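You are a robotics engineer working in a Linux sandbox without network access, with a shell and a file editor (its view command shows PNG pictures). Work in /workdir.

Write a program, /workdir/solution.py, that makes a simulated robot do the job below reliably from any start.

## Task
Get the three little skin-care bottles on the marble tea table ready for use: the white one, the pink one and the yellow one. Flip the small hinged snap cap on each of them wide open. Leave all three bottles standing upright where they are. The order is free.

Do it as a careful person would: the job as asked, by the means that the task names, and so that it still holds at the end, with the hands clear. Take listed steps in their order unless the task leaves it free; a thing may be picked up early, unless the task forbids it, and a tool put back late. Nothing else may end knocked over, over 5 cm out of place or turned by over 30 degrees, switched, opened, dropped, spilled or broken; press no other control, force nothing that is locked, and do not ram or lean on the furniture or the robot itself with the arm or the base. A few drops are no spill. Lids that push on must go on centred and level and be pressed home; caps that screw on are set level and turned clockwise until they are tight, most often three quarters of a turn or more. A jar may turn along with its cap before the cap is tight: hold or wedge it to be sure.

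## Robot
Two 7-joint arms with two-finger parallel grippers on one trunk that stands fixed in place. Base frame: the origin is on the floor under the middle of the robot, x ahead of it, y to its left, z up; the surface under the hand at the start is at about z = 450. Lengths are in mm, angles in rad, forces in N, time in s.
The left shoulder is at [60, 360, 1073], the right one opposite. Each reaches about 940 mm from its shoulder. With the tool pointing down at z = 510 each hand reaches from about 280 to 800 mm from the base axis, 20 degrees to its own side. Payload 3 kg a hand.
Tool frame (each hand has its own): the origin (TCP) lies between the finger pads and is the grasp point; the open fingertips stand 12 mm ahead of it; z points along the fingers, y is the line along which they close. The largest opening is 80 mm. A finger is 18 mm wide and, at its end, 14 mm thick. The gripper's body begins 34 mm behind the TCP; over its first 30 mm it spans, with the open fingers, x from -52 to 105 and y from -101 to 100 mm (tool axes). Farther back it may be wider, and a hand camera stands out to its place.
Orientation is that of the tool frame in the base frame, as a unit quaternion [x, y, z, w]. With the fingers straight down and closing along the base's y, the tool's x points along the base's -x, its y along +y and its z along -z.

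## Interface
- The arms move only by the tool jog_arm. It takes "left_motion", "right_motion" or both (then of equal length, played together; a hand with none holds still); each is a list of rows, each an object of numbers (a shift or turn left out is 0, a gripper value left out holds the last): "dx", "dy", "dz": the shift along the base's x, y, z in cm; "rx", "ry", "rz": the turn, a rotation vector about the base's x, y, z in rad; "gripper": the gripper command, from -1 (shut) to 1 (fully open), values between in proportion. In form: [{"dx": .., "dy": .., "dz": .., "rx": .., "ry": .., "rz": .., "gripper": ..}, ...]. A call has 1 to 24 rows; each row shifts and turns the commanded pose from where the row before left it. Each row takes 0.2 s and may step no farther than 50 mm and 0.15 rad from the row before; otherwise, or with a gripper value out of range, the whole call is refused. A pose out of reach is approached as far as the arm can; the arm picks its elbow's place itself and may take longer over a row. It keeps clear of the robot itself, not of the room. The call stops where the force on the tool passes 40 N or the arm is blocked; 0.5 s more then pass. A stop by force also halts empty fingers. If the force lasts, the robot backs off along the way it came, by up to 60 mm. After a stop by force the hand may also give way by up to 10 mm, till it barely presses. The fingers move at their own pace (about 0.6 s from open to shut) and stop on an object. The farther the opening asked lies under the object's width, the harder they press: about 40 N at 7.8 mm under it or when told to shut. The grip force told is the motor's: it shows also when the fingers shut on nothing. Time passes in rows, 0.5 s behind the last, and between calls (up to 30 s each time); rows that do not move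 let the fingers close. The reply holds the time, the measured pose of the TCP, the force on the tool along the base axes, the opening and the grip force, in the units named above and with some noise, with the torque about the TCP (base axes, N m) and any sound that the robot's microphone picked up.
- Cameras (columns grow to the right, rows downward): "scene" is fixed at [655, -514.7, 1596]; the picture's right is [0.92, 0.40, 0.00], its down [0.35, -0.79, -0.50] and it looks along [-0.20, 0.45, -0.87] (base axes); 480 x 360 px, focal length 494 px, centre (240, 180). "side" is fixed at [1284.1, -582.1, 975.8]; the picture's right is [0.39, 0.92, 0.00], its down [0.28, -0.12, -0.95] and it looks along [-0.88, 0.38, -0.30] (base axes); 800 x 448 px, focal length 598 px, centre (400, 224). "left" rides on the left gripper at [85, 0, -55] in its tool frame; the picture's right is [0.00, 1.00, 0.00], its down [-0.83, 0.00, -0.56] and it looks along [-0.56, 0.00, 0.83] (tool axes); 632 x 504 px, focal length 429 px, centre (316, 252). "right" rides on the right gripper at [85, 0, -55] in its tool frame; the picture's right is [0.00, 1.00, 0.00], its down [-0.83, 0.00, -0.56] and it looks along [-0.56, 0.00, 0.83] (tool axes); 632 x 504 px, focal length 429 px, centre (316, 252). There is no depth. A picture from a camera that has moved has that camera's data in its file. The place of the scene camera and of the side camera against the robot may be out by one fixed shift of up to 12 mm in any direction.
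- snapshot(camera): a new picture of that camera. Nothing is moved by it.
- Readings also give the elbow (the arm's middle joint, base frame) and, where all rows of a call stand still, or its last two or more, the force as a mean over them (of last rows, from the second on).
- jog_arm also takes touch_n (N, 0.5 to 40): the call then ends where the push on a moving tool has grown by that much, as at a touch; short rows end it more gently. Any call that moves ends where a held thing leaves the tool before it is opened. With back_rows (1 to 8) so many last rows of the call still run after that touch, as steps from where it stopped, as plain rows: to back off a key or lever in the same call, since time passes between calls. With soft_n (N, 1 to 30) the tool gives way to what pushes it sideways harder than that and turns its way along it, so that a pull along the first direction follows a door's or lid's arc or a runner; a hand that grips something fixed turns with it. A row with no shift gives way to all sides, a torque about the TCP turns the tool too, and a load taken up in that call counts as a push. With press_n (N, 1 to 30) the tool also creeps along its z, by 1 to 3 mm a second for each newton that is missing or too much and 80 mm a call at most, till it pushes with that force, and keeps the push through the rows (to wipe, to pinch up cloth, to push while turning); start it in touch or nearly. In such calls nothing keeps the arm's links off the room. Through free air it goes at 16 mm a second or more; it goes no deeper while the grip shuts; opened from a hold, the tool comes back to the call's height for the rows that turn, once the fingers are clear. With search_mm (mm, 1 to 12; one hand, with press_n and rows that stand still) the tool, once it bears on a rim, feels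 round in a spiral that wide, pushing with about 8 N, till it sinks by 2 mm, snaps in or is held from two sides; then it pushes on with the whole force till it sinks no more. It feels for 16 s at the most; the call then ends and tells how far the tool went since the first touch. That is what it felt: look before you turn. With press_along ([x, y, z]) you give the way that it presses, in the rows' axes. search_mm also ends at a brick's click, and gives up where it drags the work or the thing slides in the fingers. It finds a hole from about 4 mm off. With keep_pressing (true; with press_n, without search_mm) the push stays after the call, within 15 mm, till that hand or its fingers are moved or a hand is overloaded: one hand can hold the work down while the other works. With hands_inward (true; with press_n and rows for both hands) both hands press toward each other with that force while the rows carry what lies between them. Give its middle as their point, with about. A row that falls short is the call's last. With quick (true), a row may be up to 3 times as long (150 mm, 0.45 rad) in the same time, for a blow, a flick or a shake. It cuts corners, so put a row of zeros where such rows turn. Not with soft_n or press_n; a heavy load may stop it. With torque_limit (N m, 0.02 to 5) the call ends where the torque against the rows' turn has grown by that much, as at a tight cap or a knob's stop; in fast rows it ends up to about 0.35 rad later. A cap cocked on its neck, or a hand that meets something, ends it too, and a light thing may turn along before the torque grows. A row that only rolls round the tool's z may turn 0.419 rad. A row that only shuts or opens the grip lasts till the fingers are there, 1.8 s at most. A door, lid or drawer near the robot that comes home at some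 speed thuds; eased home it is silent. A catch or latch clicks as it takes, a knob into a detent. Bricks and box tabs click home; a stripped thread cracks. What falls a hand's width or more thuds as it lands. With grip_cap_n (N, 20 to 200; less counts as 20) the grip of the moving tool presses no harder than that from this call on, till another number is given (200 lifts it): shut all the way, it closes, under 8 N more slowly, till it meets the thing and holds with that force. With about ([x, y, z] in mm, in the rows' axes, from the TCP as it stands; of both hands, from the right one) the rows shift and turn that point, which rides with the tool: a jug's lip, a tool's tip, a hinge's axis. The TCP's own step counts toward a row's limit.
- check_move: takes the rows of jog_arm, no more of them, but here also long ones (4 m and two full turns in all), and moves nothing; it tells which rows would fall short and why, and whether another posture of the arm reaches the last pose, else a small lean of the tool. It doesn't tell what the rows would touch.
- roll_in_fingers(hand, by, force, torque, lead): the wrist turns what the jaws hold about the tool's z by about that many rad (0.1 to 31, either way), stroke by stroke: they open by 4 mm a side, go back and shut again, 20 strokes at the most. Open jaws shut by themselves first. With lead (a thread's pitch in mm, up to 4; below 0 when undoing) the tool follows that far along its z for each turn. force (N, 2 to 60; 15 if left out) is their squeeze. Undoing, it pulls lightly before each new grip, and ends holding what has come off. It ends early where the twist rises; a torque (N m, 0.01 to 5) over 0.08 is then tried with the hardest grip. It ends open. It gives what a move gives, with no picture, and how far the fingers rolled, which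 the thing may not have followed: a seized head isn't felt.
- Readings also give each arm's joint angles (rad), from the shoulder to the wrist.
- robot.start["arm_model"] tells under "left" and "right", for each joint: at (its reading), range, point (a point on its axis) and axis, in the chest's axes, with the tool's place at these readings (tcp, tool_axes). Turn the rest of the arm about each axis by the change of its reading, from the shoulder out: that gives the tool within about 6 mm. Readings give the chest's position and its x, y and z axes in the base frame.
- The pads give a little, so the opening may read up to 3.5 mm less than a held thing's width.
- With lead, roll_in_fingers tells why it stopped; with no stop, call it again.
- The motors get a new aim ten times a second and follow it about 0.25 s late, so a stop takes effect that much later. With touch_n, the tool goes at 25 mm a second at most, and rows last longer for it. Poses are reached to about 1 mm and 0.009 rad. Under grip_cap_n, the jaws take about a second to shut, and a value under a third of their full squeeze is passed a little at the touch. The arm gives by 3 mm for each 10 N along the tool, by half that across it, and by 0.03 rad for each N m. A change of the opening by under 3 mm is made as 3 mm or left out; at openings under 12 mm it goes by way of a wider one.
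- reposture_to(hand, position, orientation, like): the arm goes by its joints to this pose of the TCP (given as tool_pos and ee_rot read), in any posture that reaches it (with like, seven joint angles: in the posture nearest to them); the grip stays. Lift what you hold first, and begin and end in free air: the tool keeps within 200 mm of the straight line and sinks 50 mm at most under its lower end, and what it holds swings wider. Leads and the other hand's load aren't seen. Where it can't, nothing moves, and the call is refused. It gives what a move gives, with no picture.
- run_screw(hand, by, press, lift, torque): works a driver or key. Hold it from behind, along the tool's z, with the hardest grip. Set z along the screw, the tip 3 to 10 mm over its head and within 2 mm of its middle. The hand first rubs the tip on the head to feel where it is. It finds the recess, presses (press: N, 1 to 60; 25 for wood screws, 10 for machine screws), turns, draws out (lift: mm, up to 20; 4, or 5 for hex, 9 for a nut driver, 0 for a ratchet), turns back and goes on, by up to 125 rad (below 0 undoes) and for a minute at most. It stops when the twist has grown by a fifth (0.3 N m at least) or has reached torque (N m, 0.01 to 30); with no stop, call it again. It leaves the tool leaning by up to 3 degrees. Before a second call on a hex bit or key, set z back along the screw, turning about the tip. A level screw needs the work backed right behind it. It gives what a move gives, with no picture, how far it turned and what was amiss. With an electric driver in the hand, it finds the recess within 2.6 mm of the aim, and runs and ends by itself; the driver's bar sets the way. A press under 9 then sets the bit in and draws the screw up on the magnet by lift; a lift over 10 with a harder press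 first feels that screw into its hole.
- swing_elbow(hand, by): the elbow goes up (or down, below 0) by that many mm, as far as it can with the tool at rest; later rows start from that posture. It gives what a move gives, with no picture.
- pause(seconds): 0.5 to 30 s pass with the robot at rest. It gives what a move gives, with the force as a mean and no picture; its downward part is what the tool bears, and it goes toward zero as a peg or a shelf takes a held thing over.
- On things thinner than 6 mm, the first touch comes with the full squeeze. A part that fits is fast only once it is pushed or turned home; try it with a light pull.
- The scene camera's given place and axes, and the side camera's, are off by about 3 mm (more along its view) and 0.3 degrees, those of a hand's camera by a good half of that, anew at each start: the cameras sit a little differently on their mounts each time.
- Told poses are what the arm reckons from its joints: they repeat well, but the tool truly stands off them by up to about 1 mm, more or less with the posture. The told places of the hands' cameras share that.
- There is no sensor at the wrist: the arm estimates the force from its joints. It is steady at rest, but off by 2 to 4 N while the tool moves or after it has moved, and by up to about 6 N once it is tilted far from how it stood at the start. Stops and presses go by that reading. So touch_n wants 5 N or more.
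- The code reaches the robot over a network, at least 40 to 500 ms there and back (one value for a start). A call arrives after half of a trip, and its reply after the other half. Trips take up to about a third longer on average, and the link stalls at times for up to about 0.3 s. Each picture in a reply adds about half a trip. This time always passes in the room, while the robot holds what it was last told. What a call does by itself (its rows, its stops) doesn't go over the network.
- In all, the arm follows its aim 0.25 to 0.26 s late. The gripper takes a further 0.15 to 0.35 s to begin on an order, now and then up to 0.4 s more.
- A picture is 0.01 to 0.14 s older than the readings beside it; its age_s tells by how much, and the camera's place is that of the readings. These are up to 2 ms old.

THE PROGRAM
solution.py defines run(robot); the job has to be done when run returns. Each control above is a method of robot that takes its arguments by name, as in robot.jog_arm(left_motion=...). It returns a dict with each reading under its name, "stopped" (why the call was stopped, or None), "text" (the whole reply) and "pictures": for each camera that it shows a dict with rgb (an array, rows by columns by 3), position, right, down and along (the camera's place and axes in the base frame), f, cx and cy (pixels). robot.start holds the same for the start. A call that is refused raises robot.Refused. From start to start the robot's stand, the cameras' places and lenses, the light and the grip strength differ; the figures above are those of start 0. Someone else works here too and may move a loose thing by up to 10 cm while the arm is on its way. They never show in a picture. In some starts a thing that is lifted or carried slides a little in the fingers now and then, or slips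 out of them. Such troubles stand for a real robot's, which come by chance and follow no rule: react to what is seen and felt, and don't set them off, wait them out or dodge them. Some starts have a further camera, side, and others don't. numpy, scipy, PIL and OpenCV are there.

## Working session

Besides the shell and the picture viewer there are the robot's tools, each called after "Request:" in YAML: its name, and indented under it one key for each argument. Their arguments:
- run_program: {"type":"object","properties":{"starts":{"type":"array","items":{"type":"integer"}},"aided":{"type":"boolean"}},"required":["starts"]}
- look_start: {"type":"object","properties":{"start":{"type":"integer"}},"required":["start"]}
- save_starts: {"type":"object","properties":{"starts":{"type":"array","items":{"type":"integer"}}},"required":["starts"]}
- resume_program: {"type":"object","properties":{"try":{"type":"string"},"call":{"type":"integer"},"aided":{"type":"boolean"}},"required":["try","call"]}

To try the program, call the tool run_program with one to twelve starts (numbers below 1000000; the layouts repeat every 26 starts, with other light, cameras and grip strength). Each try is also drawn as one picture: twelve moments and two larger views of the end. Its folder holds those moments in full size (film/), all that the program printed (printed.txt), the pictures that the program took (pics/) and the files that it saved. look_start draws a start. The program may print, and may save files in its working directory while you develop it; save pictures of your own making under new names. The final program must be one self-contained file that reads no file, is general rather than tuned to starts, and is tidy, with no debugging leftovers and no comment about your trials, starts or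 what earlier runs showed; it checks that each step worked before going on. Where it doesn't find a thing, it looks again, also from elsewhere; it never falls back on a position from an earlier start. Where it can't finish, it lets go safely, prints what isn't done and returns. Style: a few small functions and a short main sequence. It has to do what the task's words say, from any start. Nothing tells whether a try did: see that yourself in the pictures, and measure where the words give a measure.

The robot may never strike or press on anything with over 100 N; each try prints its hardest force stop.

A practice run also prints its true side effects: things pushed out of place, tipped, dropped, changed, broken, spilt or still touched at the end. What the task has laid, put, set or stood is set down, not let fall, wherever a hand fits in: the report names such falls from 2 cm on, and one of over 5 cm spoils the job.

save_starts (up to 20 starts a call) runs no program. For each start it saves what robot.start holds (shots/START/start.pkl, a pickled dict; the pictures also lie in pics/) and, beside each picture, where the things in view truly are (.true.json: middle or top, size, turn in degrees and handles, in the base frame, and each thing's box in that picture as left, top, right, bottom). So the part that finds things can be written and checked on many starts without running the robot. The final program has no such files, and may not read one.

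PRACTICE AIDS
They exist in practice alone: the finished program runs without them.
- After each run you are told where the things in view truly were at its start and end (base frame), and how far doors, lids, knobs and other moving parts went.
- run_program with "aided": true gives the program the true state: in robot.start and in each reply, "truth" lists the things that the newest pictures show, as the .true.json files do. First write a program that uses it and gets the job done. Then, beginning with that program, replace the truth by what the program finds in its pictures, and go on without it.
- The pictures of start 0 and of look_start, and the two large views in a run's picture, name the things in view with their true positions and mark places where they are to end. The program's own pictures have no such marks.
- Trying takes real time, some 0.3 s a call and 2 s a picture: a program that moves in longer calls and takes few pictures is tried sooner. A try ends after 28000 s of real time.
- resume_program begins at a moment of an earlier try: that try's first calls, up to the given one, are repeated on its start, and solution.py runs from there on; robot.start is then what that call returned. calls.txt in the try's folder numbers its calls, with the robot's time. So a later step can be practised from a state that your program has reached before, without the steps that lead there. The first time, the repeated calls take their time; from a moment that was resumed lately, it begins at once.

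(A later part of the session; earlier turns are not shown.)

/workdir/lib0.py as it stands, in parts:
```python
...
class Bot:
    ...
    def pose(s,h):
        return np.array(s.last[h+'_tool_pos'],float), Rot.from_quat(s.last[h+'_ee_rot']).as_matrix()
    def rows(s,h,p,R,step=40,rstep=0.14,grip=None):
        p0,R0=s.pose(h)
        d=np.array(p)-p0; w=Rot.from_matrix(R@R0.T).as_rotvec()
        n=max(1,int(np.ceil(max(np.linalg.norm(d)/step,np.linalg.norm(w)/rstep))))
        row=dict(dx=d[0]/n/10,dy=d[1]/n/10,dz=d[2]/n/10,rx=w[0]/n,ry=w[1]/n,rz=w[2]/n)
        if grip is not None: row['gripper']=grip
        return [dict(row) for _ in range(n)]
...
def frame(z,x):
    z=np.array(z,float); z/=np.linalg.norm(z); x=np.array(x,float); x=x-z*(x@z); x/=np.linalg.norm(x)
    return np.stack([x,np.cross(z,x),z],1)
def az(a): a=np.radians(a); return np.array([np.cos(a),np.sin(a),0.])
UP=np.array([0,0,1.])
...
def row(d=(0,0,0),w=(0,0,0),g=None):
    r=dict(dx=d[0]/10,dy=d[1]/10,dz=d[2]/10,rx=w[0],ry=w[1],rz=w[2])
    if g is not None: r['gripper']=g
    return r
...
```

```bash
cd /workdir; cat lib0.py > solution.py; cat >> solution.py <<'E'
def grasp(ang,lean,roll,side):
    f=az(ang); a=np.cross(UP,f)
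    R=frame(-UP,a*side)
    return Rot.from_rotvec(a*np.radians(lean)).as_matrix()@Rot.from_rotvec(f*np.radians(roll)).as_matrix()@R
def run(robot):
    b=Bot(robot)
    import time
    for h,c,ang in (('right',(715,-90,600),55),('right',(765,-90,600),55),('right',(430,20,600),180),('left',(450,220,590),180),('right',(450,220,590),180),('left',(370,220,590),180)):
        for side in (1,-1):
            for lean,roll in ((15,0),(15,-20)):
                p0,R0=b.pose(h); rows=[]
                for dz,l in ((100,lean),(0,lean),(0,lean-22),(50,0)):
                    p=np.array(c)+[0,0,dz]; R=grasp(ang,l,roll,side)
                    rows.append(row(p-p0,Rot.from_matrix(R@R0.T).as_rotvec())); p0,R0=p,R
                t=time.time(); r=robot.check_move(**{h+'_motion':rows})
                print(h,c,side,lean,roll,'%.1f'%(time.time()-t),r)
E
```

```text
(no output)
```

Request:
run_program:
  starts: [1]

```text
start 1: the program ran to its end; ended at 5 s after 24 calls; force stops 0; side effects: none; picture: runs/009_start1/film.png
truly, at the start (base frame, mm): hand gel bottle lid middle [715.0, -89.0, 593.0], turned to -0.0 degrees (shut 0.0, open 150.0); face lotion bottle lid middle [429.0, 20.0, 593.0], turned to -0.0 degrees (shut 0.0, open 150.0); baby oil bottle lid middle [449.0, 220.0, 583.0], turned to -0.0 degrees (shut 0.0, open 150.0); remote control middle [641.0, -243.0, 565.0], turned 145.0 degrees; snack tub middle [680.0, -270.0, 530.0], turned 145.0 degrees; baby oil bottle middle [450.0, 220.0, 514.0], turned -90.0 degrees; hand gel bottle middle [715.0, -90.0, 519.0], turned 145.0 degrees; fruit bowl middle [395.0, -280.0, 509.0], turned 145.0 degrees; snack tub middle [665.0, -485.0, 618.0], turned 145.0 degrees; mandarin middle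 [415.0, -240.0, 477.0], turned -80.0 degrees; mandarin middle [421.0, -316.0, 477.0], turned -130.0 degrees; face lotion bottle middle [430.0, 20.0, 519.0], turned -90.0 degrees; food tub lid middle [665.0, -485.0, 542.0], turned 145.0 degrees; mandarin middle [353.0, -285.0, 477.0], turned -180.0 degrees
truly, at the end (base frame, mm): hand gel bottle lid middle [715.0, -89.0, 593.0], turned to -0.0 degrees (shut 0.0, open 150.0); face lotion bottle lid middle [429.0, 20.0, 593.0], turned to -0.0 degrees (shut 0.0, open 150.0); baby oil bottle lid middle [449.0, 220.0, 583.0], turned to -0.0 degrees (shut 0.0, open 150.0); remote control middle [641.0, -243.0, 565.0], turned 145.0 degrees; snack tub middle [680.0, -270.0, 530.0], turned 145.0 degrees; baby oil bottle middle [450.0, 220.0, 514.0], turned -90.0 degrees; hand gel bottle middle [715.0, -90.0, 519.0], turned 145.0 degrees; fruit bowl middle [395.0, -280.0, 509.0], turned 145.0 degrees; snack tub middle [665.0, -485.0, 618.0], turned 145.0 degrees; mandarin middle [415.0, -240.0, 477.0], turned -80.0 degrees; mandarin middle [421.0, -316.0, 477.0], turned -130.0 degrees; face lotion bottle middle [430.0, 20.0, 519.0], turned -90.0 degrees; food tub lid middle [665.0, -485.0, 542.0], turned 145.0 degrees; mandarin middle [353.0, -285.0, 477.0], turned -180.0 degrees
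truly, parts that move: hand gel bottle lid turns from 0 (shut) to 150 (open) degrees: -0 at the start, -0 to -0 on the way, -0 at the end; face lotion bottle lid turns from 0 (shut) to 150 (open) degrees: -0 at the start, -0 to -0 on the way, -0 at the end; baby oil bottle lid turns from 0 (shut) to 150 (open) degrees: -0 at the start, -0 to -0 on the way, -0 at the end
 row is in reach', 'every row is in reach': '', 'pictures': {}}
left (450, 220, 590) 1 15 0 0.3 {'stopped': None, 'text': 'every row is in reach', 'every row is in reach': '', 'pictures': {}}
left (450, 220, 590) 1 15 -20 0.4 {'stopped': None, 'text': 'every row is in reach', 'every row is in reach': '', 'pictures': {}}
left (450, 220, 590) -1 15 0 0.4 {'stopped': None, 'text': 'every row is in reach', 'every row is in reach': '', 'pictures': {}}
left (450, 220, 590) -1 15 -20 0.3 {'stopped': None, 'text': 'every row is in reach', 'every row is in reach': '', 'pictures': {}}
right (450, 220, 590) 1 15 0 0.7 {'stopped': None, 'text': 'right hand would fall short: row 1, 3, 4 (row 1: the arm would meet the other arm; short by 115.0 mm and 0.419 rad; no clear posture reaches the last pose from here; it does with the tool turned by [0.0, -0.262, 0.0] rad about the base axes)', 'right hand would fall short': 'row 1, 3, 4 (row 1: the arm would meet the other arm; short by 115.0 mm and 0.419 rad; no clear posture reaches the last pose from here; it does with the tool turned by [0.0, -0.262, 0.0] rad about the base axes)', 'pictures': {}}
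right (450, 220, 590) 1 15 -20 0.4 {'stopped': None, 'text': 'every row is in reach', 'every row is in reach': '', 'pictures': {}}
right (450, 220, 590) -1 15 0 0.7 {'stopped': None, 'text': 'right hand would fall short: row 1, 2, 3, 4 (row 1: the arm would meet the other arm; short by 74.0 mm and 0.262 rad; no clear posture reaches the last pose from here; it does with the tool turned by [0.262, 0.0, 0.0] rad about the base axes)', 'right hand would fall short': 'row 1, 2, 3, 4 (row 1: the arm would meet the other arm; short by 74.0 mm and 0.262 rad; no clear posture reaches the last pose from here; it does with the tool turned by [0.262, 0.0, 0.0] rad about the base axes)', 'pictures': {}}
right (450, 220, 590) -1 15 -20 0.4 {'stopped': None, 'text': 'every row is in reach', 'every row is in reach': '', 'pictures': {}}
left (370, 220, 590) 1 15 0 0.6 {'stopped': None, 'text': 'every row is in reach', 'every row is in reach': '', 'pictures': {}}
left (370, 220, 590) 1 15 -20 0.3 {'stopped': None, 'text': 'every row is in reach', 'every row is in reach': '', 'pictures': {}}
left (370, 220, 590) -1 15 0 0.7 {'stopped': None, 'text': 'every row is in reach', 'every row is in reach': '', 'pictures': {}}
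left (370, 220, 590) -1 15 -20 0.4 {'stopped': None, 'text': 'every row is in reach', 'every row is in reach': '', 'pictures': {}}
```

```bash
cd /workdir; d=$(ls -d runs/* | tail -1); cut -c1-700 $d/printed.txt; tail -3 $d/calls.txt
```

```text
right (715, -90, 600) 1 15 0 0.4 {'stopped': None, 'text': 'every row is in reach', 'every row is in reach': '', 'pictures': {}}
right (715, -90, 600) 1 15 -20 0.4 {'stopped': None, 'text': 'every row is in reach', 'every row is in reach': '', 'pictures': {}}
right (715, -90, 600) -1 15 0 0.4 {'stopped': None, 'text': 'every row is in reach', 'every row is in reach': '', 'pictures': {}}
right (715, -90, 600) -1 15 -20 0.4 {'stopped': None, 'text': 'every row is in reach', 'every row is in reach': '', 'pictures': {}}
right (765, -90, 600) 1 15 0 0.6 {'stopped': None, 'text': 'right hand would fall short: row 1, 2, 3 (row 1: the arm is stretched; short by 10.0 mm and 0.017 rad; another posture of the arm reaches the last pose)', 'right hand would fall short': 'row 1, 2, 3 (row 1: the arm is stretched; short by 10.0 mm and 0.017 rad; another posture of the arm reaches the last pose)', 'pictures': {}}
right (765, -90, 600) 1 15 -20 0.6 {'stopped': None, 'text': 'right hand would fall short: row 2 (row 2: the arm is stretched; short by 24.0 mm and 0.0 rad; another posture of the arm reaches the last pose)', 'right hand would fall short': 'row 2 (row 2: the arm is stretched; short by 24.0 mm and 0.0 rad; another posture of the arm reaches the last pose)', 'pictures': {}}
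right (765, -90, 600) -1 15 0 0.7 {'stopped': None, 'text': 'right hand would fall short: row 1, 2, 3 (row 1: the arm is stretched; short by 12.0 mm and 0.105 rad; another posture of the arm reaches the last pose)', 'right hand would fall short': 'row 1, 2, 3 (row 1: the arm is stretched; short by 12.0 mm and 0.105 rad; another posture of the arm reaches the last pose)', 'pictures': {}}
right (765, -90, 600) -1 15 -20 0.7 {'stopped': None, 'text': 'right hand would fall short: row 2 (row 2: the arm is stretched; short by 24.0 mm and 0.0 rad; another posture of the arm reaches the last pose)', 'right hand would fall short': 'row 2 (row 2: the arm is stretched; short by 24.0 mm and 0.0 rad; another posture of the arm reaches the last pose)', 'pictures': {}}
right (430, 20, 600) 1 15 0 0.4 {'stopped': None, 'text': 'every row is in reach', 'every row is in reach': '', 'pictures': {}}
right (430, 20, 600) 1 15 -20 0.3 {'stopped': None, 'text': 'every row is in reach', 'every row is in reach': '', 'pictures': {}}
right (430, 20, 600) -1 15 0 0.4 {'stopped': None, 'text': 'every row is in reach', 'every row is in reach': '', 'pictures': {}}
right (430, 20, 600) -1 15 -20 0.4 {'stopped': None, 'text': 'every row is in reach', 'every row is in reach': '', 'pictures': {}}
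left (450, 220, 590) 1 15 0 0.3 {'stopped': None, 'text': 'every row is in reach', 'every row is in reach': '', 'pictures': {}}
left (450, 220, 590) 1 15 -20 0.4 {'stopped': None, 'text': 'every row is in reach', 'every row is in reach': '', 'pictures': {}}
left (450, 220, 590) -1 15 0 0.4 {'stopped': None, 'text': 'every row is in reach', 'every row is in reach': '', 'pictures': {}}
left (450, 220, 590) -1 15 -20 0.3 {'stopped': None, 'text': 'every row is in reach', 'every row is in reach': '', 'pictures': {}}
right (450, 220, 590) 1 15 0 0.7 {'stopped': None, 'text': 'right hand would fall short: row 1, 3, 4 (row 1: the arm would meet the other arm; short by 115.0 mm and 0.419 rad; no clear posture reaches the last pose from here; it does with the tool turned by [0.0, -0.262, 0.0] rad about the base axes)', 'right hand would fall short': 'row 1, 3, 4 (row 1: the arm would meet the other arm; short by 115.0 mm and 0.419 rad; no clear posture reaches the last pose from here; it does with the tool turned by [0.0, -0.262, 0.0] rad about the base axes)', 'pictures': {}}
right (450, 220, 590) 1 15 -20 0.4 {'stopped': None, 'text': 'every row is in reach', 'every row is in reach': '', 'pictures': {}}
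right (450, 220, 590) -1 15 0 0.7 {'stopped': None, 'text': 'right hand would fall short: row 1, 2, 3, 4 (row 1: the arm would meet the other arm; short by 74.0 mm and 0.262 rad; no clear posture reaches the last pose from here; it does with the tool turned by [0.262, 0.0, 0.0] rad about the base axes)', 'right hand would fall short': 'row 1, 2, 3, 4 (row 1: the arm would meet the other arm; short by 74.0 mm and 0.262 rad; no clear posture reaches the last pose from here; it does with the tool turned by [0.262, 0.0, 0.0] rad about the base axes)', 'pictures': {}}
right (450, 220, 590) -1 15 -20 0.4 {'stopped': None, 'text': 'every row is in reach', 'every row is in reach': '', 'pictures': {}}
left (370, 220, 590) 1 15 0 0.6 {'stopped': None, 'text': 'every row is in reach', 'every row is in reach': '', 'pictures': {}}
left (370, 220, 590) 1 15 -20 0.3 {'stopped': None, 'text': 'every row is in reach', 'every row is in reach': '', 'pictures': {}}
left (370, 220, 590) -1 15 0 0.7 {'stopped': None, 'text': 'every row is in reach', 'every row is in reach': '', 'pictures': {}}
left (370, 220, 590) -1 15 -20 0.4 {'stopped': None, 'text': 'every row is in reach', 'every row is in reach': '', 'pictures': {}}
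22 4.5 s check_move
23 4.7 s check_move
24 4.9 s check_move
```

```bash
cd /workdir; cat > lib1.py <<'E'
import pickle
import numpy as np
from scipy.spatial.transform import Rotation

UP = np.array([0.0, 0.0, 1.0])
CAMERA_AT = np.array([85.0, 0.0, -55.0])
CAMERA_ALONG = np.array([-0.56, 0.0, 0.83])
def level(a): return np.array([np.cos(a), np.sin(a), 0.0])
def turn(v): return Rotation.from_rotvec(v).as_matrix()
def rotvec(m): return Rotation.from_matrix(m).as_rotvec()
def row(d=(0,0,0), w=(0,0,0)):
    return dict(zip(('dx','dy','dz','rx','ry','rz'), map(float, [*np.divide(d,10), *w])))
def down_frame(x):
    return np.stack([x, np.cross(-UP, x), -UP], 1)

class Arm:
    def __init__(self, robot, name):
        self.robot, self.name = robot, name
        self.model = robot.start['arm_model'][name]
        self.chest = np.array(robot.start['chest position']), np.array(robot.start['chest axes']).T
        self.note(robot.start); self.aim = self.pose
    def note(self, reply):
        self.reply = reply
        read = lambda key: np.array(reply[f'{self.name}_{key}'], float)
        self.pose = read('tool_pos'), Rotation.from_quat(read('ee_rot')).as_matrix()
        self.force, self.width, self.joints = read('contact_force'), float(read('grip_width')), read('joint angles')
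        self.stopped = reply['stopped']
    def jog(self, rows, **options):
        for i in range(0, len(rows), 24):
            self.note(self.robot.jog_arm(**{self.name+'_motion': rows[i:i+24]}, **options))
            if self.stopped: print('STOP', self.stopped); break
    def follow(self, poses, step=45, opening=None, **options):
        rows = []
        for p, R in poses:
            d, w = p - self.aim[0], rotvec(R @ self.aim[1].T)
            n = int(max(np.linalg.norm(d)/step, np.linalg.norm(w)/0.14)) + 1
            rows += [row(d/n, w/n)]*n
            self.aim = p, R
        if opening is not None: rows[0] = dict(rows[0], gripper=opening/40-1)
        self.jog(rows, **options)
        err = np.linalg.norm(self.pose[0]-self.aim[0]), np.linalg.norm(rotvec(self.pose[1]@self.aim[1].T))
        if err[0] > 2.5 or err[1] > 0.025:
            print('OFF', self.name, (self.pose[0]-self.aim[0]).round(1), round(err[1],3), self.joints); self.aim = self.pose
            return False
        return True
    def move(self, pose, **k):
        return self.follow([pose], **k) or (not self.stopped and self.follow([pose], **k))
    def grip(self, opening):
        self.jog([dict(row(), gripper=opening/40-1), row()])
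    def look(self):
        r = self.robot.snapshot(camera=self.name); self.truth = r.get('truth')
        return r['pictures'][self.name]

def grasp(ang, lean, roll, side):
    f = level(ang); a = np.cross(UP, f)
    return turn(a*np.radians(lean)) @ turn(f*np.radians(roll)) @ down_frame(a*side)
def view(target, R, dist):
    return target - R @ (CAMERA_AT + dist*CAMERA_ALONG), R
E
cat > aided1.py <<'E'
KEYS = {'yellow':'baby oil','pink':'face lotion','white':'hand gel'}
TRUTH = {}; LOG=[]
def learn(t, clock=None):
    for x in t or []:
        if x['name'] in ('mandarin','snack tub'): k=(x['name'],round(x['centre'][2]/20)) 
        else: k=x['name']
        if x['name']=='mandarin': continue
        if k in TRUTH and 'lid' not in x['name'] and np.linalg.norm(np.subtract(TRUTH[k]['centre'],x['centre']))>12: print('MOVED',k,TRUTH[k]['centre'],x['centre'],TRUTH[k].get('yaw'),x.get('yaw'),clock)
        TRUTH[k]=x
def shot(arm, tag):
    pic = arm.look(); learn(arm.truth or arm.reply.get('truth'), tag)
    LOG.append((tag, arm.name, pic, dict(TRUTH), arm.pose, arm.width)); return pic
def cap(col):
    t = TRUTH[KEYS[col]+' bottle lid']; ax=np.array(t['axis'],float); ax[2]=0; ax/=np.linalg.norm(ax)
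    f = np.cross(ax, UP)*-1
    return np.array(t['pivot'])+f*16.5+UP*10, np.arctan2(f[1],f[0])
def rep(arm, col, tag):
    r=arm.reply; learn(r.get('truth'), tag); l=TRUTH[KEYS[col]+' bottle lid']; b=TRUTH.get(KEYS[col]+' bottle',{})
    print('  ',col,tag,'t',r['clock'],arm.pose[0],'F',arm.force,'M',r[arm.name+'_moment'],'w',arm.width,r[arm.name+'_gripper_force'],'lid',l['now'],l['pivot'],'bot',b.get('centre'),b.get('yaw'),'tilt',b.get('tilt'))
    return l['now'], b.get('tilt',0)
def park(arm):
    s = 1 if arm.name=='left' else -1
    arm.move((np.r_[arm.aim[0][:2], 850], arm.aim[1]))
    arm.move((np.array([430, s*480, 900.]), down_frame(level(np.pi))), opening=80)
def do(arm, col, roll, side, N, LEAN=14, ROT=22):
    top, ang = cap(col)
    a0=np.arctan2(*(top[:2]-[60,360 if arm.name=='left' else -360])[::-1])
    R = turn(np.cross(UP,level(a0))*np.radians(25)) @ down_frame(-level(a0))
    arm.move(view(top,R,300), opening=80); shot(arm,col+' far')
    top, ang = cap(col)
    arm.move(view(top,R,220)); shot(arm,col+' top')
    for _ in range(3):
        top, ang = cap(col); f=level(ang); a=np.cross(UP,f)
        R = grasp(ang, LEAN, roll, side)
        p = top + f*3 - UP*2 - R[:,2]*4
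        arm.move((p+UP*110,R)); shot(arm,col+' high')
        if np.linalg.norm(cap(col)[0]-top)>5: continue
        arm.move((p+UP*45,R)); shot(arm,col+' hover')
        if np.linalg.norm(cap(col)[0]-top)<5: break
    arm.move((p,R),step=12,opening=60)
    arm.grip(0); rep(arm,col,'shut'); shot(arm,col+' shut')
    hinge = R.T @ (top - f*16.5 - UP*10 - p)
    hz = lambda: (arm.pose[0]+arm.pose[1]@hinge)[2]
    press = lambda n: dict(press_n=n, press_along=[0,0,-1])
    z0=hz()
    arm.jog([row()]*8, keep_pressing=True, **press(N)); rep(arm,col,'press'); z1=hz()
    done=0; tilt=0
    for k in range(2):
        arm.jog([row(w=-a*np.radians(ROT)/20)]*10, about=list(arm.pose[1]@hinge), keep_pressing=True, **press(N)); lid,tilt=rep(arm,col,'rot'); done+=10
        print('      sink',round(z1-z0,1),round(hz()-z1,1))
        if tilt>6: break
    arm.jog([row()]*6, **press(3)); rep(arm,col,'ease'); shot(arm,col+' held')
    if tilt>6:
        print('SLID',col)
        arm.aim=arm.pose; arm.move((p+UP*1,R),step=2); rep(arm,col,'back')
    arm.grip(60); lid,_=rep(arm,col,'open')
    arm.aim=arm.pose
    arm.follow([(arm.pose[0]+UP*30,arm.pose[1])]); arm.move((p+UP*50,R),opening=80); shot(arm,col+' ajar'); lid,_=rep(arm,col,'ajar')
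    if lid>10:
        top,ang=cap(col); f=level(ang); h=top-f*16.5-UP*10
        edge = R@np.array([0,-13*np.sign(R[:,1]@f),12])
        def at(th):
            low=np.interp(th,[70,120],[5,0]); r=np.interp(th,[20,50,90,150],[37,34,33,29]); th=np.radians(th)
            return h+r*(f*np.cos(th)+UP*np.sin(th))-UP*low-edge, R
        p0=at(lid)[0]+f*12
        arm.follow([(p0+UP*40,R)],opening=0); arm.grip(0); arm.move((p0,R),step=12)
        ths=np.linspace(lid,150,21)
        for i in range(0,21,3):
            arm.follow([at(t) for t in ths[i:i+3]],step=5); rep(arm,col,'th%d'%ths[i+2])
        arm.follow([(arm.aim[0]+UP*30+f*10,R)]); arm.move((p+UP*70-f*20,R),opening=80); shot(arm,col+' end')
    arm.move((p+UP*160,R)); shot(arm,col+' end2')
    print('RESULT',col,rep(arm,col,'end'))
def run(robot):
    learn(robot.start['truth'])
    L,Rt=Arm(robot,'left'),Arm(robot,'right')
    park(L); park(Rt)
    r=robot.snapshot(camera='scene'); learn(r.get('truth')); LOG.append(('survey','scene',r['pictures']['scene'],dict(TRUTH),None,None))
    for arm,s in ((L,1),(Rt,-1)):
        R = turn(np.array([0,1,0])*np.radians(20)) @ down_frame(level(np.pi))
        for x,y in ((480,260),(480,80),(640,80)):
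            arm.move((np.array([x,y*s,920.]),R)); shot(arm,'survey')
        park(arm)
    try:
        do(L,'yellow',0,-1,N); park(L)
        do(Rt,'pink',0,1,N)
        Rt.move((np.array([560,-150,850.]),down_frame(level(np.pi))))
        do(Rt,'white',-15,1,N); park(Rt)
    finally:
        pickle.dump(LOG,open('log.pkl','wb'))
E
cat lib1.py aided1.py > solution.py; echo "N=25" >> solution.py
```

```text
(no output)
```

Request:
run_program:
  starts: [1]
  aided: true

```text
start 1: the program ran to its end; ended at 168 s after 121 calls; force stops 0; side effects: flip tipped; flip tipped; flip was pushed out of place; flip was pushed out of place; picture: runs/010_start1/film.png
truly, at the start (base frame, mm): hand gel bottle lid middle [715.0, -89.0, 593.0], turned to -0.0 degrees (shut 0.0, open 150.0); face lotion bottle lid middle [429.0, 20.0, 593.0], turned to -0.0 degrees (shut 0.0, open 150.0); baby oil bottle lid middle [449.0, 220.0, 583.0], turned to -0.0 degrees (shut 0.0, open 150.0); remote control middle [641.0, -243.0, 565.0], turned 145.0 degrees; snack tub middle [680.0, -270.0, 530.0], turned 145.0 degrees; baby oil bottle middle [450.0, 220.0, 514.0], turned -90.0 degrees; hand gel bottle middle [715.0, -90.0, 519.0], turned 145.0 degrees; fruit bowl middle [395.0, -280.0, 509.0], turned 145.0 degrees; snack tub middle [665.0, -485.0, 618.0], turned 145.0 degrees; mandarin middle [415.0, -240.0, 477.0], turned -80.0 degrees; mandarin middle [421.0, -316.0, 477.0], turned -130.0 degrees; face lotion bottle middle [430.0, 20.0, 519.0], turned -90.0 degrees; food tub lid middle [665.0, -485.0, 542.0], turned 145.0 degrees; mandarin middle [353.0, -285.0, 477.0], turned -180.0 degrees
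truly, at the end (base frame, mm): hand gel bottle lid middle [716.0, -89.0, 593.0], turned to -0.0 degrees (shut 0.0, open 150.0); face lotion bottle lid middle [601.0, 35.0, 468.0], turned to 28.6 degrees (shut 0.0, open 150.0); baby oil bottle lid middle [610.0, 204.0, 469.0], turned to 21.0 degrees (shut 0.0, open 150.0); snack tub middle [665.0, -485.0, 618.0], turned 145.0 degrees; water flask cap middle [790.0, -600.0, 730.0], turned 145.0 degrees; food tub lid middle [665.0, -485.0, 542.0], turned 145.0 degrees; fruit bowl middle [395.0, -280.0, 509.0], turned 145.0 degrees
truly, parts that move: hand gel bottle lid turns from 0 (shut) to 150 (open) degrees: -0 at the start, -0 to -0 on the way, -0 at the end; face lotion bottle lid turns from 0 (shut) to 150 (open) degrees: -0 at the start, -0 to 54.8 on the way, 28.6 at the end; baby oil bottle lid turns from 0 (shut) to 150 (open) degrees: -0 at the start, -0 to 30.9 on the way, 21 at the end
34, 0.01] w 0.0 18.2 lid 51.3 [469.0, 20.0, 587.0] bot [441.0, 20.0, 521.0] -90.0 tilt 10
   pink th129 t 123.4 [449.6  21.5 620.6] F [-3.6  0.6 -0.1] M [0.0, -0.28, 0.06] w 0.0 19.1 lid 34.8 [483.0, 20.0, 584.0] bot [449.0, 20.0, 522.0] -90.0 tilt 16
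MOVED face lotion bottle [449.0, 20.0, 522.0] [520.0, 29.0, 473.0] -90.0 -85.0 th150
   pink th150 t 124.7 [455.6  21.1 612. ] F [-4.4 -0.1 -0.3] M [-0.01, -0.51, 0.26] w 0.0 18.7 lid 28.3 [590.0, 33.0, 458.0] bot [520.0, 29.0, 473.0] -85.0 tilt 89
   pink end t 128.7 [425.1  21.3 759.7] F [-1.9  0.5 -1. ] M [-0.14, -0.31, -0.08] w 80.0 0.0 lid 28.6 [588.0, 33.0, 455.0] bot [519.0, 29.0, 472.0] -85.0 tilt 90
RESULT pink (28.6, 90)
OFF right [-4.5 -1.2  1.7] 0.016 [ 0.332  1.304  0.166  0.592 -0.147  1.681  0.051]
OFF right [-2.9 -0.2  0.7] 0.01 [ 0.344  1.36   0.164  0.489 -0.15   1.726  0.037]
OFF right [-15.2  -5.   75.1] 0.009 [ 0.349  1.377  0.148  0.469 -0.136  1.728  0.033]
OFF right [-15.2  -5.9  65.8] 0.01 [ 0.351  1.396  0.143  0.457 -0.133  1.721  0.031]
   white shut t 146.9 [716.1 -86.6 599.9] F [-1.8  0.4  0.5] M [0.03, -0.07, 0.13] w 35.2 26.8 lid 0.0 [706.0, -103.0, 589.0] bot [715.0, -90.0, 519.0] 145.0 tilt 0
   white press t 149.5 [720.7 -83.6 599.5] F [-4.6 -2.9 24.5] M [-0.21, -0.06, 0.16] w 35.4 27.0 lid -0.0 [710.0, -100.0, 590.0] bot [717.0, -88.0, 520.0] 145.0 tilt 2
   white rot t 152.4 [717.9 -86.7 596.2] F [-7.4 -1.2 24.3] M [-0.32, 0.06, 0.13] w 36.1 26.4 lid -0.0 [707.0, -102.0, 589.0] bot [716.0, -89.0, 519.0] 145.0 tilt 1
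      sink -0.4 -6.8
   white rot t 155.1 [715.7 -88.1 592.7] F [-5.2  0.8 21.8] M [-0.66, 0.39, -0.02] w 38.2 26.8 lid 0.0 [706.0, -103.0, 589.0] bot [715.0, -90.0, 519.0] 144.0 tilt 0
      sink -0.4 -13.4
   white ease t 157.0 [713.8 -90.3 593.2] F [-1.6  1.4  4.5] M [-0.06, -0.04, 0.08] w 38.0 26.6 lid -0.0 [704.0, -105.0, 589.0] bot [714.0, -91.0, 519.0] 144.0 tilt 1
   white open t 159.2 [713.7 -90.4 593.2] F [-2.5  1.2 -0.4] M [-0.01, -0.11, 0.06] w 59.8 0.1 lid -0.0 [706.0, -103.0, 588.0] bot [715.0, -89.0, 519.0] 144.0 tilt 0
OFF right [-1.3 -0.9 -2.2] 0.0 [ 0.483  1.216 -0.113  1.461 -0.257  0.229  1.328]
   white ajar t 161.6 [717.6 -86.1 649.5] F [-2.3  0.4 -0.9] M [-0.02, -0.14, 0.16] w 79.8 0.1 lid -0.0 [706.0, -103.0, 588.0] bot [715.0, -89.0, 519.0] 144.0 tilt 0
   white end t 163.2 [717.1 -87.  759.9] F [-2.9 -0.3 -0.1] M [0.21, -0.22, 0.1] w 79.8 0.1 lid -0.0 [706.0, -103.0, 588.0] bot [715.0, -89.0, 519.0] 144.0 tilt 0
RESULT white (-0.0, 0)
```

```bash
cd /workdir; d=$(ls -d runs/* | tail -1); cat $d/printed.txt; ls $d
```

```text
   yellow shut t 44.5 [446.2 220.8 589.1] F [-1.1 -0.1  1.8] M [-0.2, 0.03, 0.0] w 35.0 26.9 lid 0.0 [466.0, 220.0, 579.0] bot [449.0, 220.0, 514.0] -90.0 tilt 0
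   yellow press t 47.1 [446.4 220.6 588.9] F [-3.2  3.  23.2] M [-0.22, 0.08, -0.08] w 35.0 26.8 lid -0.0 [466.0, 220.0, 579.0] bot [449.0, 220.0, 514.0] -90.0 tilt 0
   yellow rot t 49.8 [451.6 219.3 586.3] F [ 0.2  0.7 19.4] M [-0.23, -0.61, 0.02] w 35.4 26.7 lid 0.1 [470.0, 219.0, 579.0] bot [451.0, 219.0, 515.0] -90.0 tilt 2
      sink -0.1 -6.0
   yellow rot t 52.5 [456.9 219.2 589.4] F [ 1.1  1.5 28.9] M [-0.12, -0.59, -0.06] w 35.4 26.7 lid 8.7 [474.0, 219.0, 578.0] bot [453.0, 219.0, 515.0] -90.0 tilt 4
      sink -0.1 -6.1
   yellow ease t 54.4 [452.2 220.  590.1] F [-0.4 -0.3  5.6] M [-0.16, -0.19, 0.08] w 35.4 27.2 lid 12.2 [469.0, 220.0, 579.0] bot [451.0, 220.0, 514.0] -90.0 tilt 1
   yellow open t 56.7 [452.2 219.9 590.1] F [-0.5  0.1  0.9] M [-0.18, -0.15, 0.07] w 59.6 0.1 lid 13.3 [466.0, 220.0, 578.0] bot [449.0, 220.0, 514.0] -90.0 tilt 0
   yellow ajar t 58.9 [445.1 220.9 638.1] F [-0.9 -0.7  0.4] M [-0.16, 0.02, 0.01] w 79.6 0.1 lid 13.3 [466.0, 220.0, 578.0] bot [449.0, 220.0, 514.0] -90.0 tilt 0
OFF left [-0.7  0.7 39.4] 0.01 [ 0.6    0.922 -0.119  2.597  0.051 -0.576 -1.075]
OFF left [-0.5  0.9 32.3] 0.017 [ 0.579  0.942 -0.089  2.576  0.099 -0.572 -1.122]
OFF left [-10.6   0.9  12.1] 0.017 [ 0.682  0.997 -0.213  2.536 -0.079 -0.572 -0.915]
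   yellow th26 t 65.5 [407.5 220.6 610.1] F [-0.2  0.4  2.1] M [-0.34, 0.04, 0.1] w 0.0 18.9 lid 13.3 [466.0, 220.0, 578.0] bot [449.0, 220.0, 514.0] -90.0 tilt 0
   yellow th47 t 67.4 [426.7 219.6 606.2] F [-0.1  1.1  1.3] M [-0.39, -0.02, -0.02] w 0.0 19.0 lid 13.7 [475.0, 220.0, 578.0] bot [454.0, 220.0, 515.0] -90.0 tilt 4
   yellow th67 t 68.8 [437.8 219.4 612.2] F [-0.3  0.1  0.8] M [-0.42, 0.01, 0.0] w 0.0 18.8 lid 22.9 [482.0, 220.0, 578.0] bot [457.0, 220.0, 516.0] -90.0 tilt 7
   yellow th88 t 70.1 [449.5 219.5 616.6] F [-1.8  0.1  1.5] M [-0.34, -0.2, -0.07] w 0.0 18.5 lid 30.9 [488.0, 220.0, 577.0] bot [460.0, 220.0, 516.0] -90.0 tilt 10
   yellow th108 t 71.4 [460.4 219.6 615.2] F [-1.7  0.3  1.1] M [-0.32, -0.11, 0.01] w 0.0 18.4 lid 27.4 [498.0, 220.0, 575.0] bot [466.0, 220.0, 517.0] -90.0 tilt 15
   yellow th129 t 72.7 [468.9 219.4 609.5] F [-0.8  0.5  0.9] M [-0.19, -0.08, -0.04] w 0.0 18.6 lid 20.2 [518.0, 215.0, 569.0] bot [477.0, 217.0, 516.0] -90.0 tilt 24
MOVED baby oil bottle [477.0, 217.0, 516.0] [535.0, 211.0, 472.0] -90.0 -96.0 th150
   yellow th150 t 74.0 [475.3 219.1 600.3] F [0.  0.9 0.7] M [-0.38, -0.04, 0.2] w 0.0 19.4 lid 21.0 [599.0, 207.0, 455.0] bot [535.0, 211.0, 472.0] -96.0 tilt 90
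   yellow end t 78.0 [444.1 219.6 749.9] F [-1.2 -1.1  0. ] M [-0.28, -0.22, 0.01] w 79.8 0.0 lid 21.0 [599.0, 207.0, 455.0] bot [535.0, 211.0, 472.0] -96.0 tilt 90
RESULT yellow (21.0, 90)
   pink shut t 95.8 [425.8  19.7 599.5] F [-1.4  0.9  0.8] M [-0.15, -0.11, 0.08] w 35.2 26.9 lid -0.0 [445.0, 20.0, 589.0] bot [429.0, 20.0, 519.0] -90.0 tilt 0
   pink press t 98.4 [427.7  21.  599.3] F [-2.9 -3.6 25.1] M [-0.1, -0.17, -0.04] w 35.0 27.1 lid -0.0 [447.0, 21.0, 589.0] bot [430.0, 21.0, 519.0] -90.0 tilt 1
   pink rot t 101.1 [431.9  22.6 596.8] F [-2.  -1.7 20.5] M [-0.1, -0.76, 0.02] w 35.4 26.7 lid 0.0 [450.0, 22.0, 589.0] bot [432.0, 21.0, 520.0] -91.0 tilt 2
      sink -0.1 -5.8
   pink rot t 103.8 [436.5  22.7 600. ] F [-1.4 -1.4 26. ] M [0.17, -0.58, 0.0] w 35.4 27.4 lid 9.8 [453.0, 22.0, 589.0] bot [433.0, 21.0, 520.0] -90.0 tilt 3
      sink -0.1 -5.9
   pink ease t 105.7 [432.1  20.4 600.3] F [-1.8  1.1  3.2] M [0.3, -0.14, 0.16] w 35.4 27.3 lid 13.3 [448.0, 20.0, 589.0] bot [430.0, 20.0, 519.0] -90.0 tilt 1
   pink open t 107.6 [431.6  19.6 598.4] F [-2.9 -0.6 -0.7] M [0.19, -0.23, 0.19] w 59.6 0.0 lid 13.7 [446.0, 20.0, 589.0] bot [429.0, 20.0, 519.0] -90.0 tilt 0
   pink ajar t 110.8 [425.7  20.6 650.1] F [-2.3  0.3  0.9] M [-0.04, -0.15, 0.03] w 79.6 0.1 lid 13.7 [446.0, 20.0, 589.0] bot [429.0, 20.0, 519.0] -90.0 tilt 0
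   pink th27 t 116.8 [397.9  21.1 609.1] F [-3.3 -0.5 -0.9] M [-0.07, -0.27, -0.06] w 0.0 18.7 lid 16.2 [447.0, 20.0, 589.0] bot [430.0, 20.0, 519.0] -90.0 tilt 0
   pink th47 t 118.1 [407.9  21.3 618.1] F [-2.9 -0.3  0.5] M [0.09, -0.24, 0.08] w 0.0 18.7 lid 31.1 [451.0, 20.0, 589.0] bot [432.0, 20.0, 520.0] -90.0 tilt 2
   pink th68 t 119.5 [418.1  20.9 623.6] F [-2.8  0.4  1.5] M [-0.07, -0.19, 0.08] w 0.0 18.1 lid 44.3 [454.0, 20.0, 588.0] bot [433.0, 20.0, 520.0] -90.0 tilt 3
   pink th88 t 120.8 [429.3  20.6 627.4] F [-3.9  1.2 -0.6] M [-0.18, -0.35, -0.01] w 0.0 18.6 lid 54.8 [458.0, 20.0, 588.0] bot [435.0, 20.0, 520.0] -90.0 tilt 5
   pink th109 t 122.1 [440.9  21.2 626.6] F [-3.9  1.3  1.1] M [-0.01, -0.34, 0.01] w 0.0 18.2 lid 51.3 [469.0, 20.0, 587.0] bot [441.0, 20.0, 521.0] -90.0 tilt 10
   pink th129 t 123.4 [449.6  21.5 620.6] F [-3.6  0.6 -0.1] M [0.0, -0.28, 0.06] w 0.0 19.1 lid 34.8 [483.0, 20.0, 584.0] bot [449.0, 20.0, 522.0] -90.0 tilt 16
MOVED face lotion bottle [449.0, 20.0, 522.0] [520.0, 29.0, 473.0] -90.0 -85.0 th150
   pink th150 t 124.7 [455.6  21.1 612. ] F [-4.4 -0.1 -0.3] M [-0.01, -0.51, 0.26] w 0.0 18.7 lid 28.3 [590.0, 33.0, 458.0] bot [520.0, 29.0, 473.0] -85.0 tilt 89
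   pink end t 128.7 [425.1  21.3 759.7] F [-1.9  0.5 -1. ] M [-0.14, -0.31, -0.08] w 80.0 0.0 lid 28.6 [588.0, 33.0, 455.0] bot [519.0, 29.0, 472.0] -85.0 tilt 90
RESULT pink (28.6, 90)
OFF right [-4.5 -1.2  1.7] 0.016 [ 0.332  1.304  0.166  0.592 -0.147  1.681  0.051]
OFF right [-2.9 -0.2  0.7] 0.01 [ 0.344  1.36   0.164  0.489 -0.15   1.726  0.037]
OFF right [-15.2  -5.   75.1] 0.009 [ 0.349  1.377  0.148  0.469 -0.136  1.728  0.033]
OFF right [-15.2  -5.9  65.8] 0.01 [ 0.351  1.396  0.143  0.457 -0.133  1.721  0.031]
   white shut t 146.9 [716.1 -86.6 599.9] F [-1.8  0.4  0.5] M [0.03, -0.07, 0.13] w 35.2 26.8 lid 0.0 [706.0, -103.0, 589.0] bot [715.0, -90.0, 519.0] 145.0 tilt 0
   white press t 149.5 [720.7 -83.6 599.5] F [-4.6 -2.9 24.5] M [-0.21, -0.06, 0.16] w 35.4 27.0 lid -0.0 [710.0, -100.0, 590.0] bot [717.0, -88.0, 520.0] 145.0 tilt 2
   white rot t 152.4 [717.9 -86.7 596.2] F [-7.4 -1.2 24.3] M [-0.32, 0.06, 0.13] w 36.1 26.4 lid -0.0 [707.0, -102.0, 589.0] bot [716.0, -89.0, 519.0] 145.0 tilt 1
      sink -0.4 -6.8
   white rot t 155.1 [715.7 -88.1 592.7] F [-5.2  0.8 21.8] M [-0.66, 0.39, -0.02] w 38.2 26.8 lid 0.0 [706.0, -103.0, 589.0] bot [715.0, -90.0, 519.0] 144.0 tilt 0
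      sink -0.4 -13.4
   white ease t 157.0 [713.8 -90.3 593.2] F [-1.6  1.4  4.5] M [-0.06, -0.04, 0.08] w 38.0 26.6 lid -0.0 [704.0, -105.0, 589.0] bot [714.0, -91.0, 519.0] 144.0 tilt 1
   white open t 159.2 [713.7 -90.4 593.2] F [-2.5  1.2 -0.4] M [-0.01, -0.11, 0.06] w 59.8 0.1 lid -0.0 [706.0, -103.0, 588.0] bot [715.0, -89.0, 519.0] 144.0 tilt 0
OFF right [-1.3 -0.9 -2.2] 0.0 [ 0.483  1.216 -0.113  1.461 -0.257  0.229  1.328]
   white ajar t 161.6 [717.6 -86.1 649.5] F [-2.3  0.4 -0.9] M [-0.02, -0.14, 0.16] w 79.8 0.1 lid -0.0 [706.0, -103.0, 588.0] bot [715.0, -89.0, 519.0] 144.0 tilt 0
   white end t 163.2 [717.1 -87.  759.9] F [-2.9 -0.3 -0.1] M [0.21, -0.22, 0.1] w 79.8 0.1 lid -0.0 [706.0, -103.0, 588.0] bot [715.0, -89.0, 519.0] 144.0 tilt 0
RESULT white (-0.0, 0)
calls.txt
film
film.png
log.pkl
pics
printed.txt
solution.py
```

```bash
cd /workdir; sed -n '1,/^def do(/p' aided1.py | sed '$d' > common1.py; cat > aided2.py <<'E'
def do(arm, col, roll, side, N, LEAN=14, ROT=24):
    top, ang = cap(col)
    for _ in range(3):
        top, ang = cap(col); f=level(ang); a=np.cross(UP,f)
        R = grasp(ang, LEAN, roll, side)
        p = top + f*3 - UP*2 - R[:,2]*DEPTH
        arm.move((p+UP*110,R),opening=80)
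        arm.move((p+UP*45,R)); shot(arm,col+' hover')
        if np.linalg.norm(cap(col)[0]-top)<5: break
    arm.move((p,R),step=12,opening=60)
    arm.grip(0); rep(arm,col,'shut')
    hinge = R.T @ (top - f*16.5 - UP*10 - p)
    hz = lambda: (arm.pose[0]+arm.pose[1]@hinge)[2]
    press = lambda n: dict(press_n=n, press_along=[0,0,-1])
    z0=hz(); F0=arm.force; M0=np.array(arm.reply[arm.name+'_moment'])
    arm.jog([row()]*8, keep_pressing=True, **press(N)); z1=hz()
    tilt=0; out=[]
    for k in range(12):
        arm.jog([row(w=-a*np.radians(ROT)/24)]*2, about=list(arm.pose[1]@hinge), keep_pressing=True, **press(N))
        learn(arm.reply.get('truth')); lid=TRUTH[KEYS[col]+' bottle lid']['now']; tilt=TRUTH.get(KEYS[col]+' bottle',{}).get('tilt',0)
        F=arm.force-F0; M=np.array(arm.reply[arm.name+'_moment'])-M0+np.cross(-(arm.pose[1]@hinge)/1000,F)
        out.append((M@a*1000,F@f,F[2],hz()-z1,lid,tilt))
        if tilt>7 or hz()-z1<-9: break
    for n,v in zip(('M','Ff','N','sink','lid','tilt'),np.array(out).T): print('      %5s'%n,' '.join('%6.1f'%x for x in v))
    arm.jog([row()]*6, **press(3)); rep(arm,col,'ease')
    if tilt>7:
        print('SLID',col)
        arm.aim=arm.pose; arm.move((p+UP*1,R),step=2); rep(arm,col,'back')
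    arm.grip(60); lid,_=rep(arm,col,'open')
    arm.aim=arm.pose
    arm.follow([(arm.pose[0]+UP*30,arm.pose[1])]); arm.move((p+UP*50,R),opening=56); shot(arm,col+' ajar'); lid,_=rep(arm,col,'ajar')
    if lid>8:
        top,ang=cap(col); f=level(ang); h=top-f*16.5-UP*10
        def at(th):
            w=np.interp(th,[40,90],[56,24]); edge = R@np.array([0,w/2*np.sign(R[:,1]@f),12])
            low=np.interp(th,[20,60,120],[3,5,0]); r=np.interp(th,[20,50,90,150],[38,34,33,29]); th=np.radians(th)
            return h+r*(f*np.cos(th)+UP*np.sin(th))-UP*low-edge, R
        def at(th):
            w=56; edge = R@np.array([0,w/2*np.sign(R[:,1]@f),12])
            low=np.interp(th,[20,60,120],[3,5,0]); r=np.interp(th,[20,50,90,150],[38,34,33,29]); th=np.radians(th)
            return h+r*(f*np.cos(th)+UP*np.sin(th))-UP*low-edge, R
        p0=at(lid)[0]+f*6
        arm.move((p0,R),step=12)
        ths=np.linspace(lid,150 if col!='white' else 80,21); out=[]
        for i in range(0,21,3):
            arm.follow([at(t) for t in ths[i:i+3]],step=5); learn(arm.reply.get('truth'))
            out.append((ths[i+2],TRUTH[KEYS[col]+' bottle lid']['now'],TRUTH.get(KEYS[col]+' bottle',{}).get('tilt',0)))
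            if out[-1][2]>7: break
        for n,v in zip(('th','lid','tilt'),np.array(out).T): print('      %5s'%n,' '.join('%6.1f'%x for x in v))
        arm.follow([(arm.aim[0]+UP*30+f*10,R)]); arm.move((p+UP*70-f*20,R),opening=80); shot(arm,col+' end')
    arm.move((p+UP*160,R))
    print('RESULT',col,rep(arm,col,'end'))
def run(robot):
    learn(robot.start['truth'])
    L,Rt=Arm(robot,'left'),Arm(robot,'right')
    park(Rt)
    try:
        L.move((np.array([500,200,850.]),down_frame(level(np.pi))))
        do(L,'yellow',0,-1,N); park(L)
        Rt.move((np.array([500,-150,850.]),down_frame(level(np.pi))))
        do(Rt,'pink',0,1,N)
        Rt.move((np.array([560,-150,850.]),down_frame(level(np.pi))))
        do(Rt,'white',-15,1,N)
    finally:
        pickle.dump(LOG,open('log.pkl','wb'))
E
cat lib1.py common1.py aided2.py > solution.py; echo "N=13; DEPTH=4" >> solution.py
```

```text
(no output)
```

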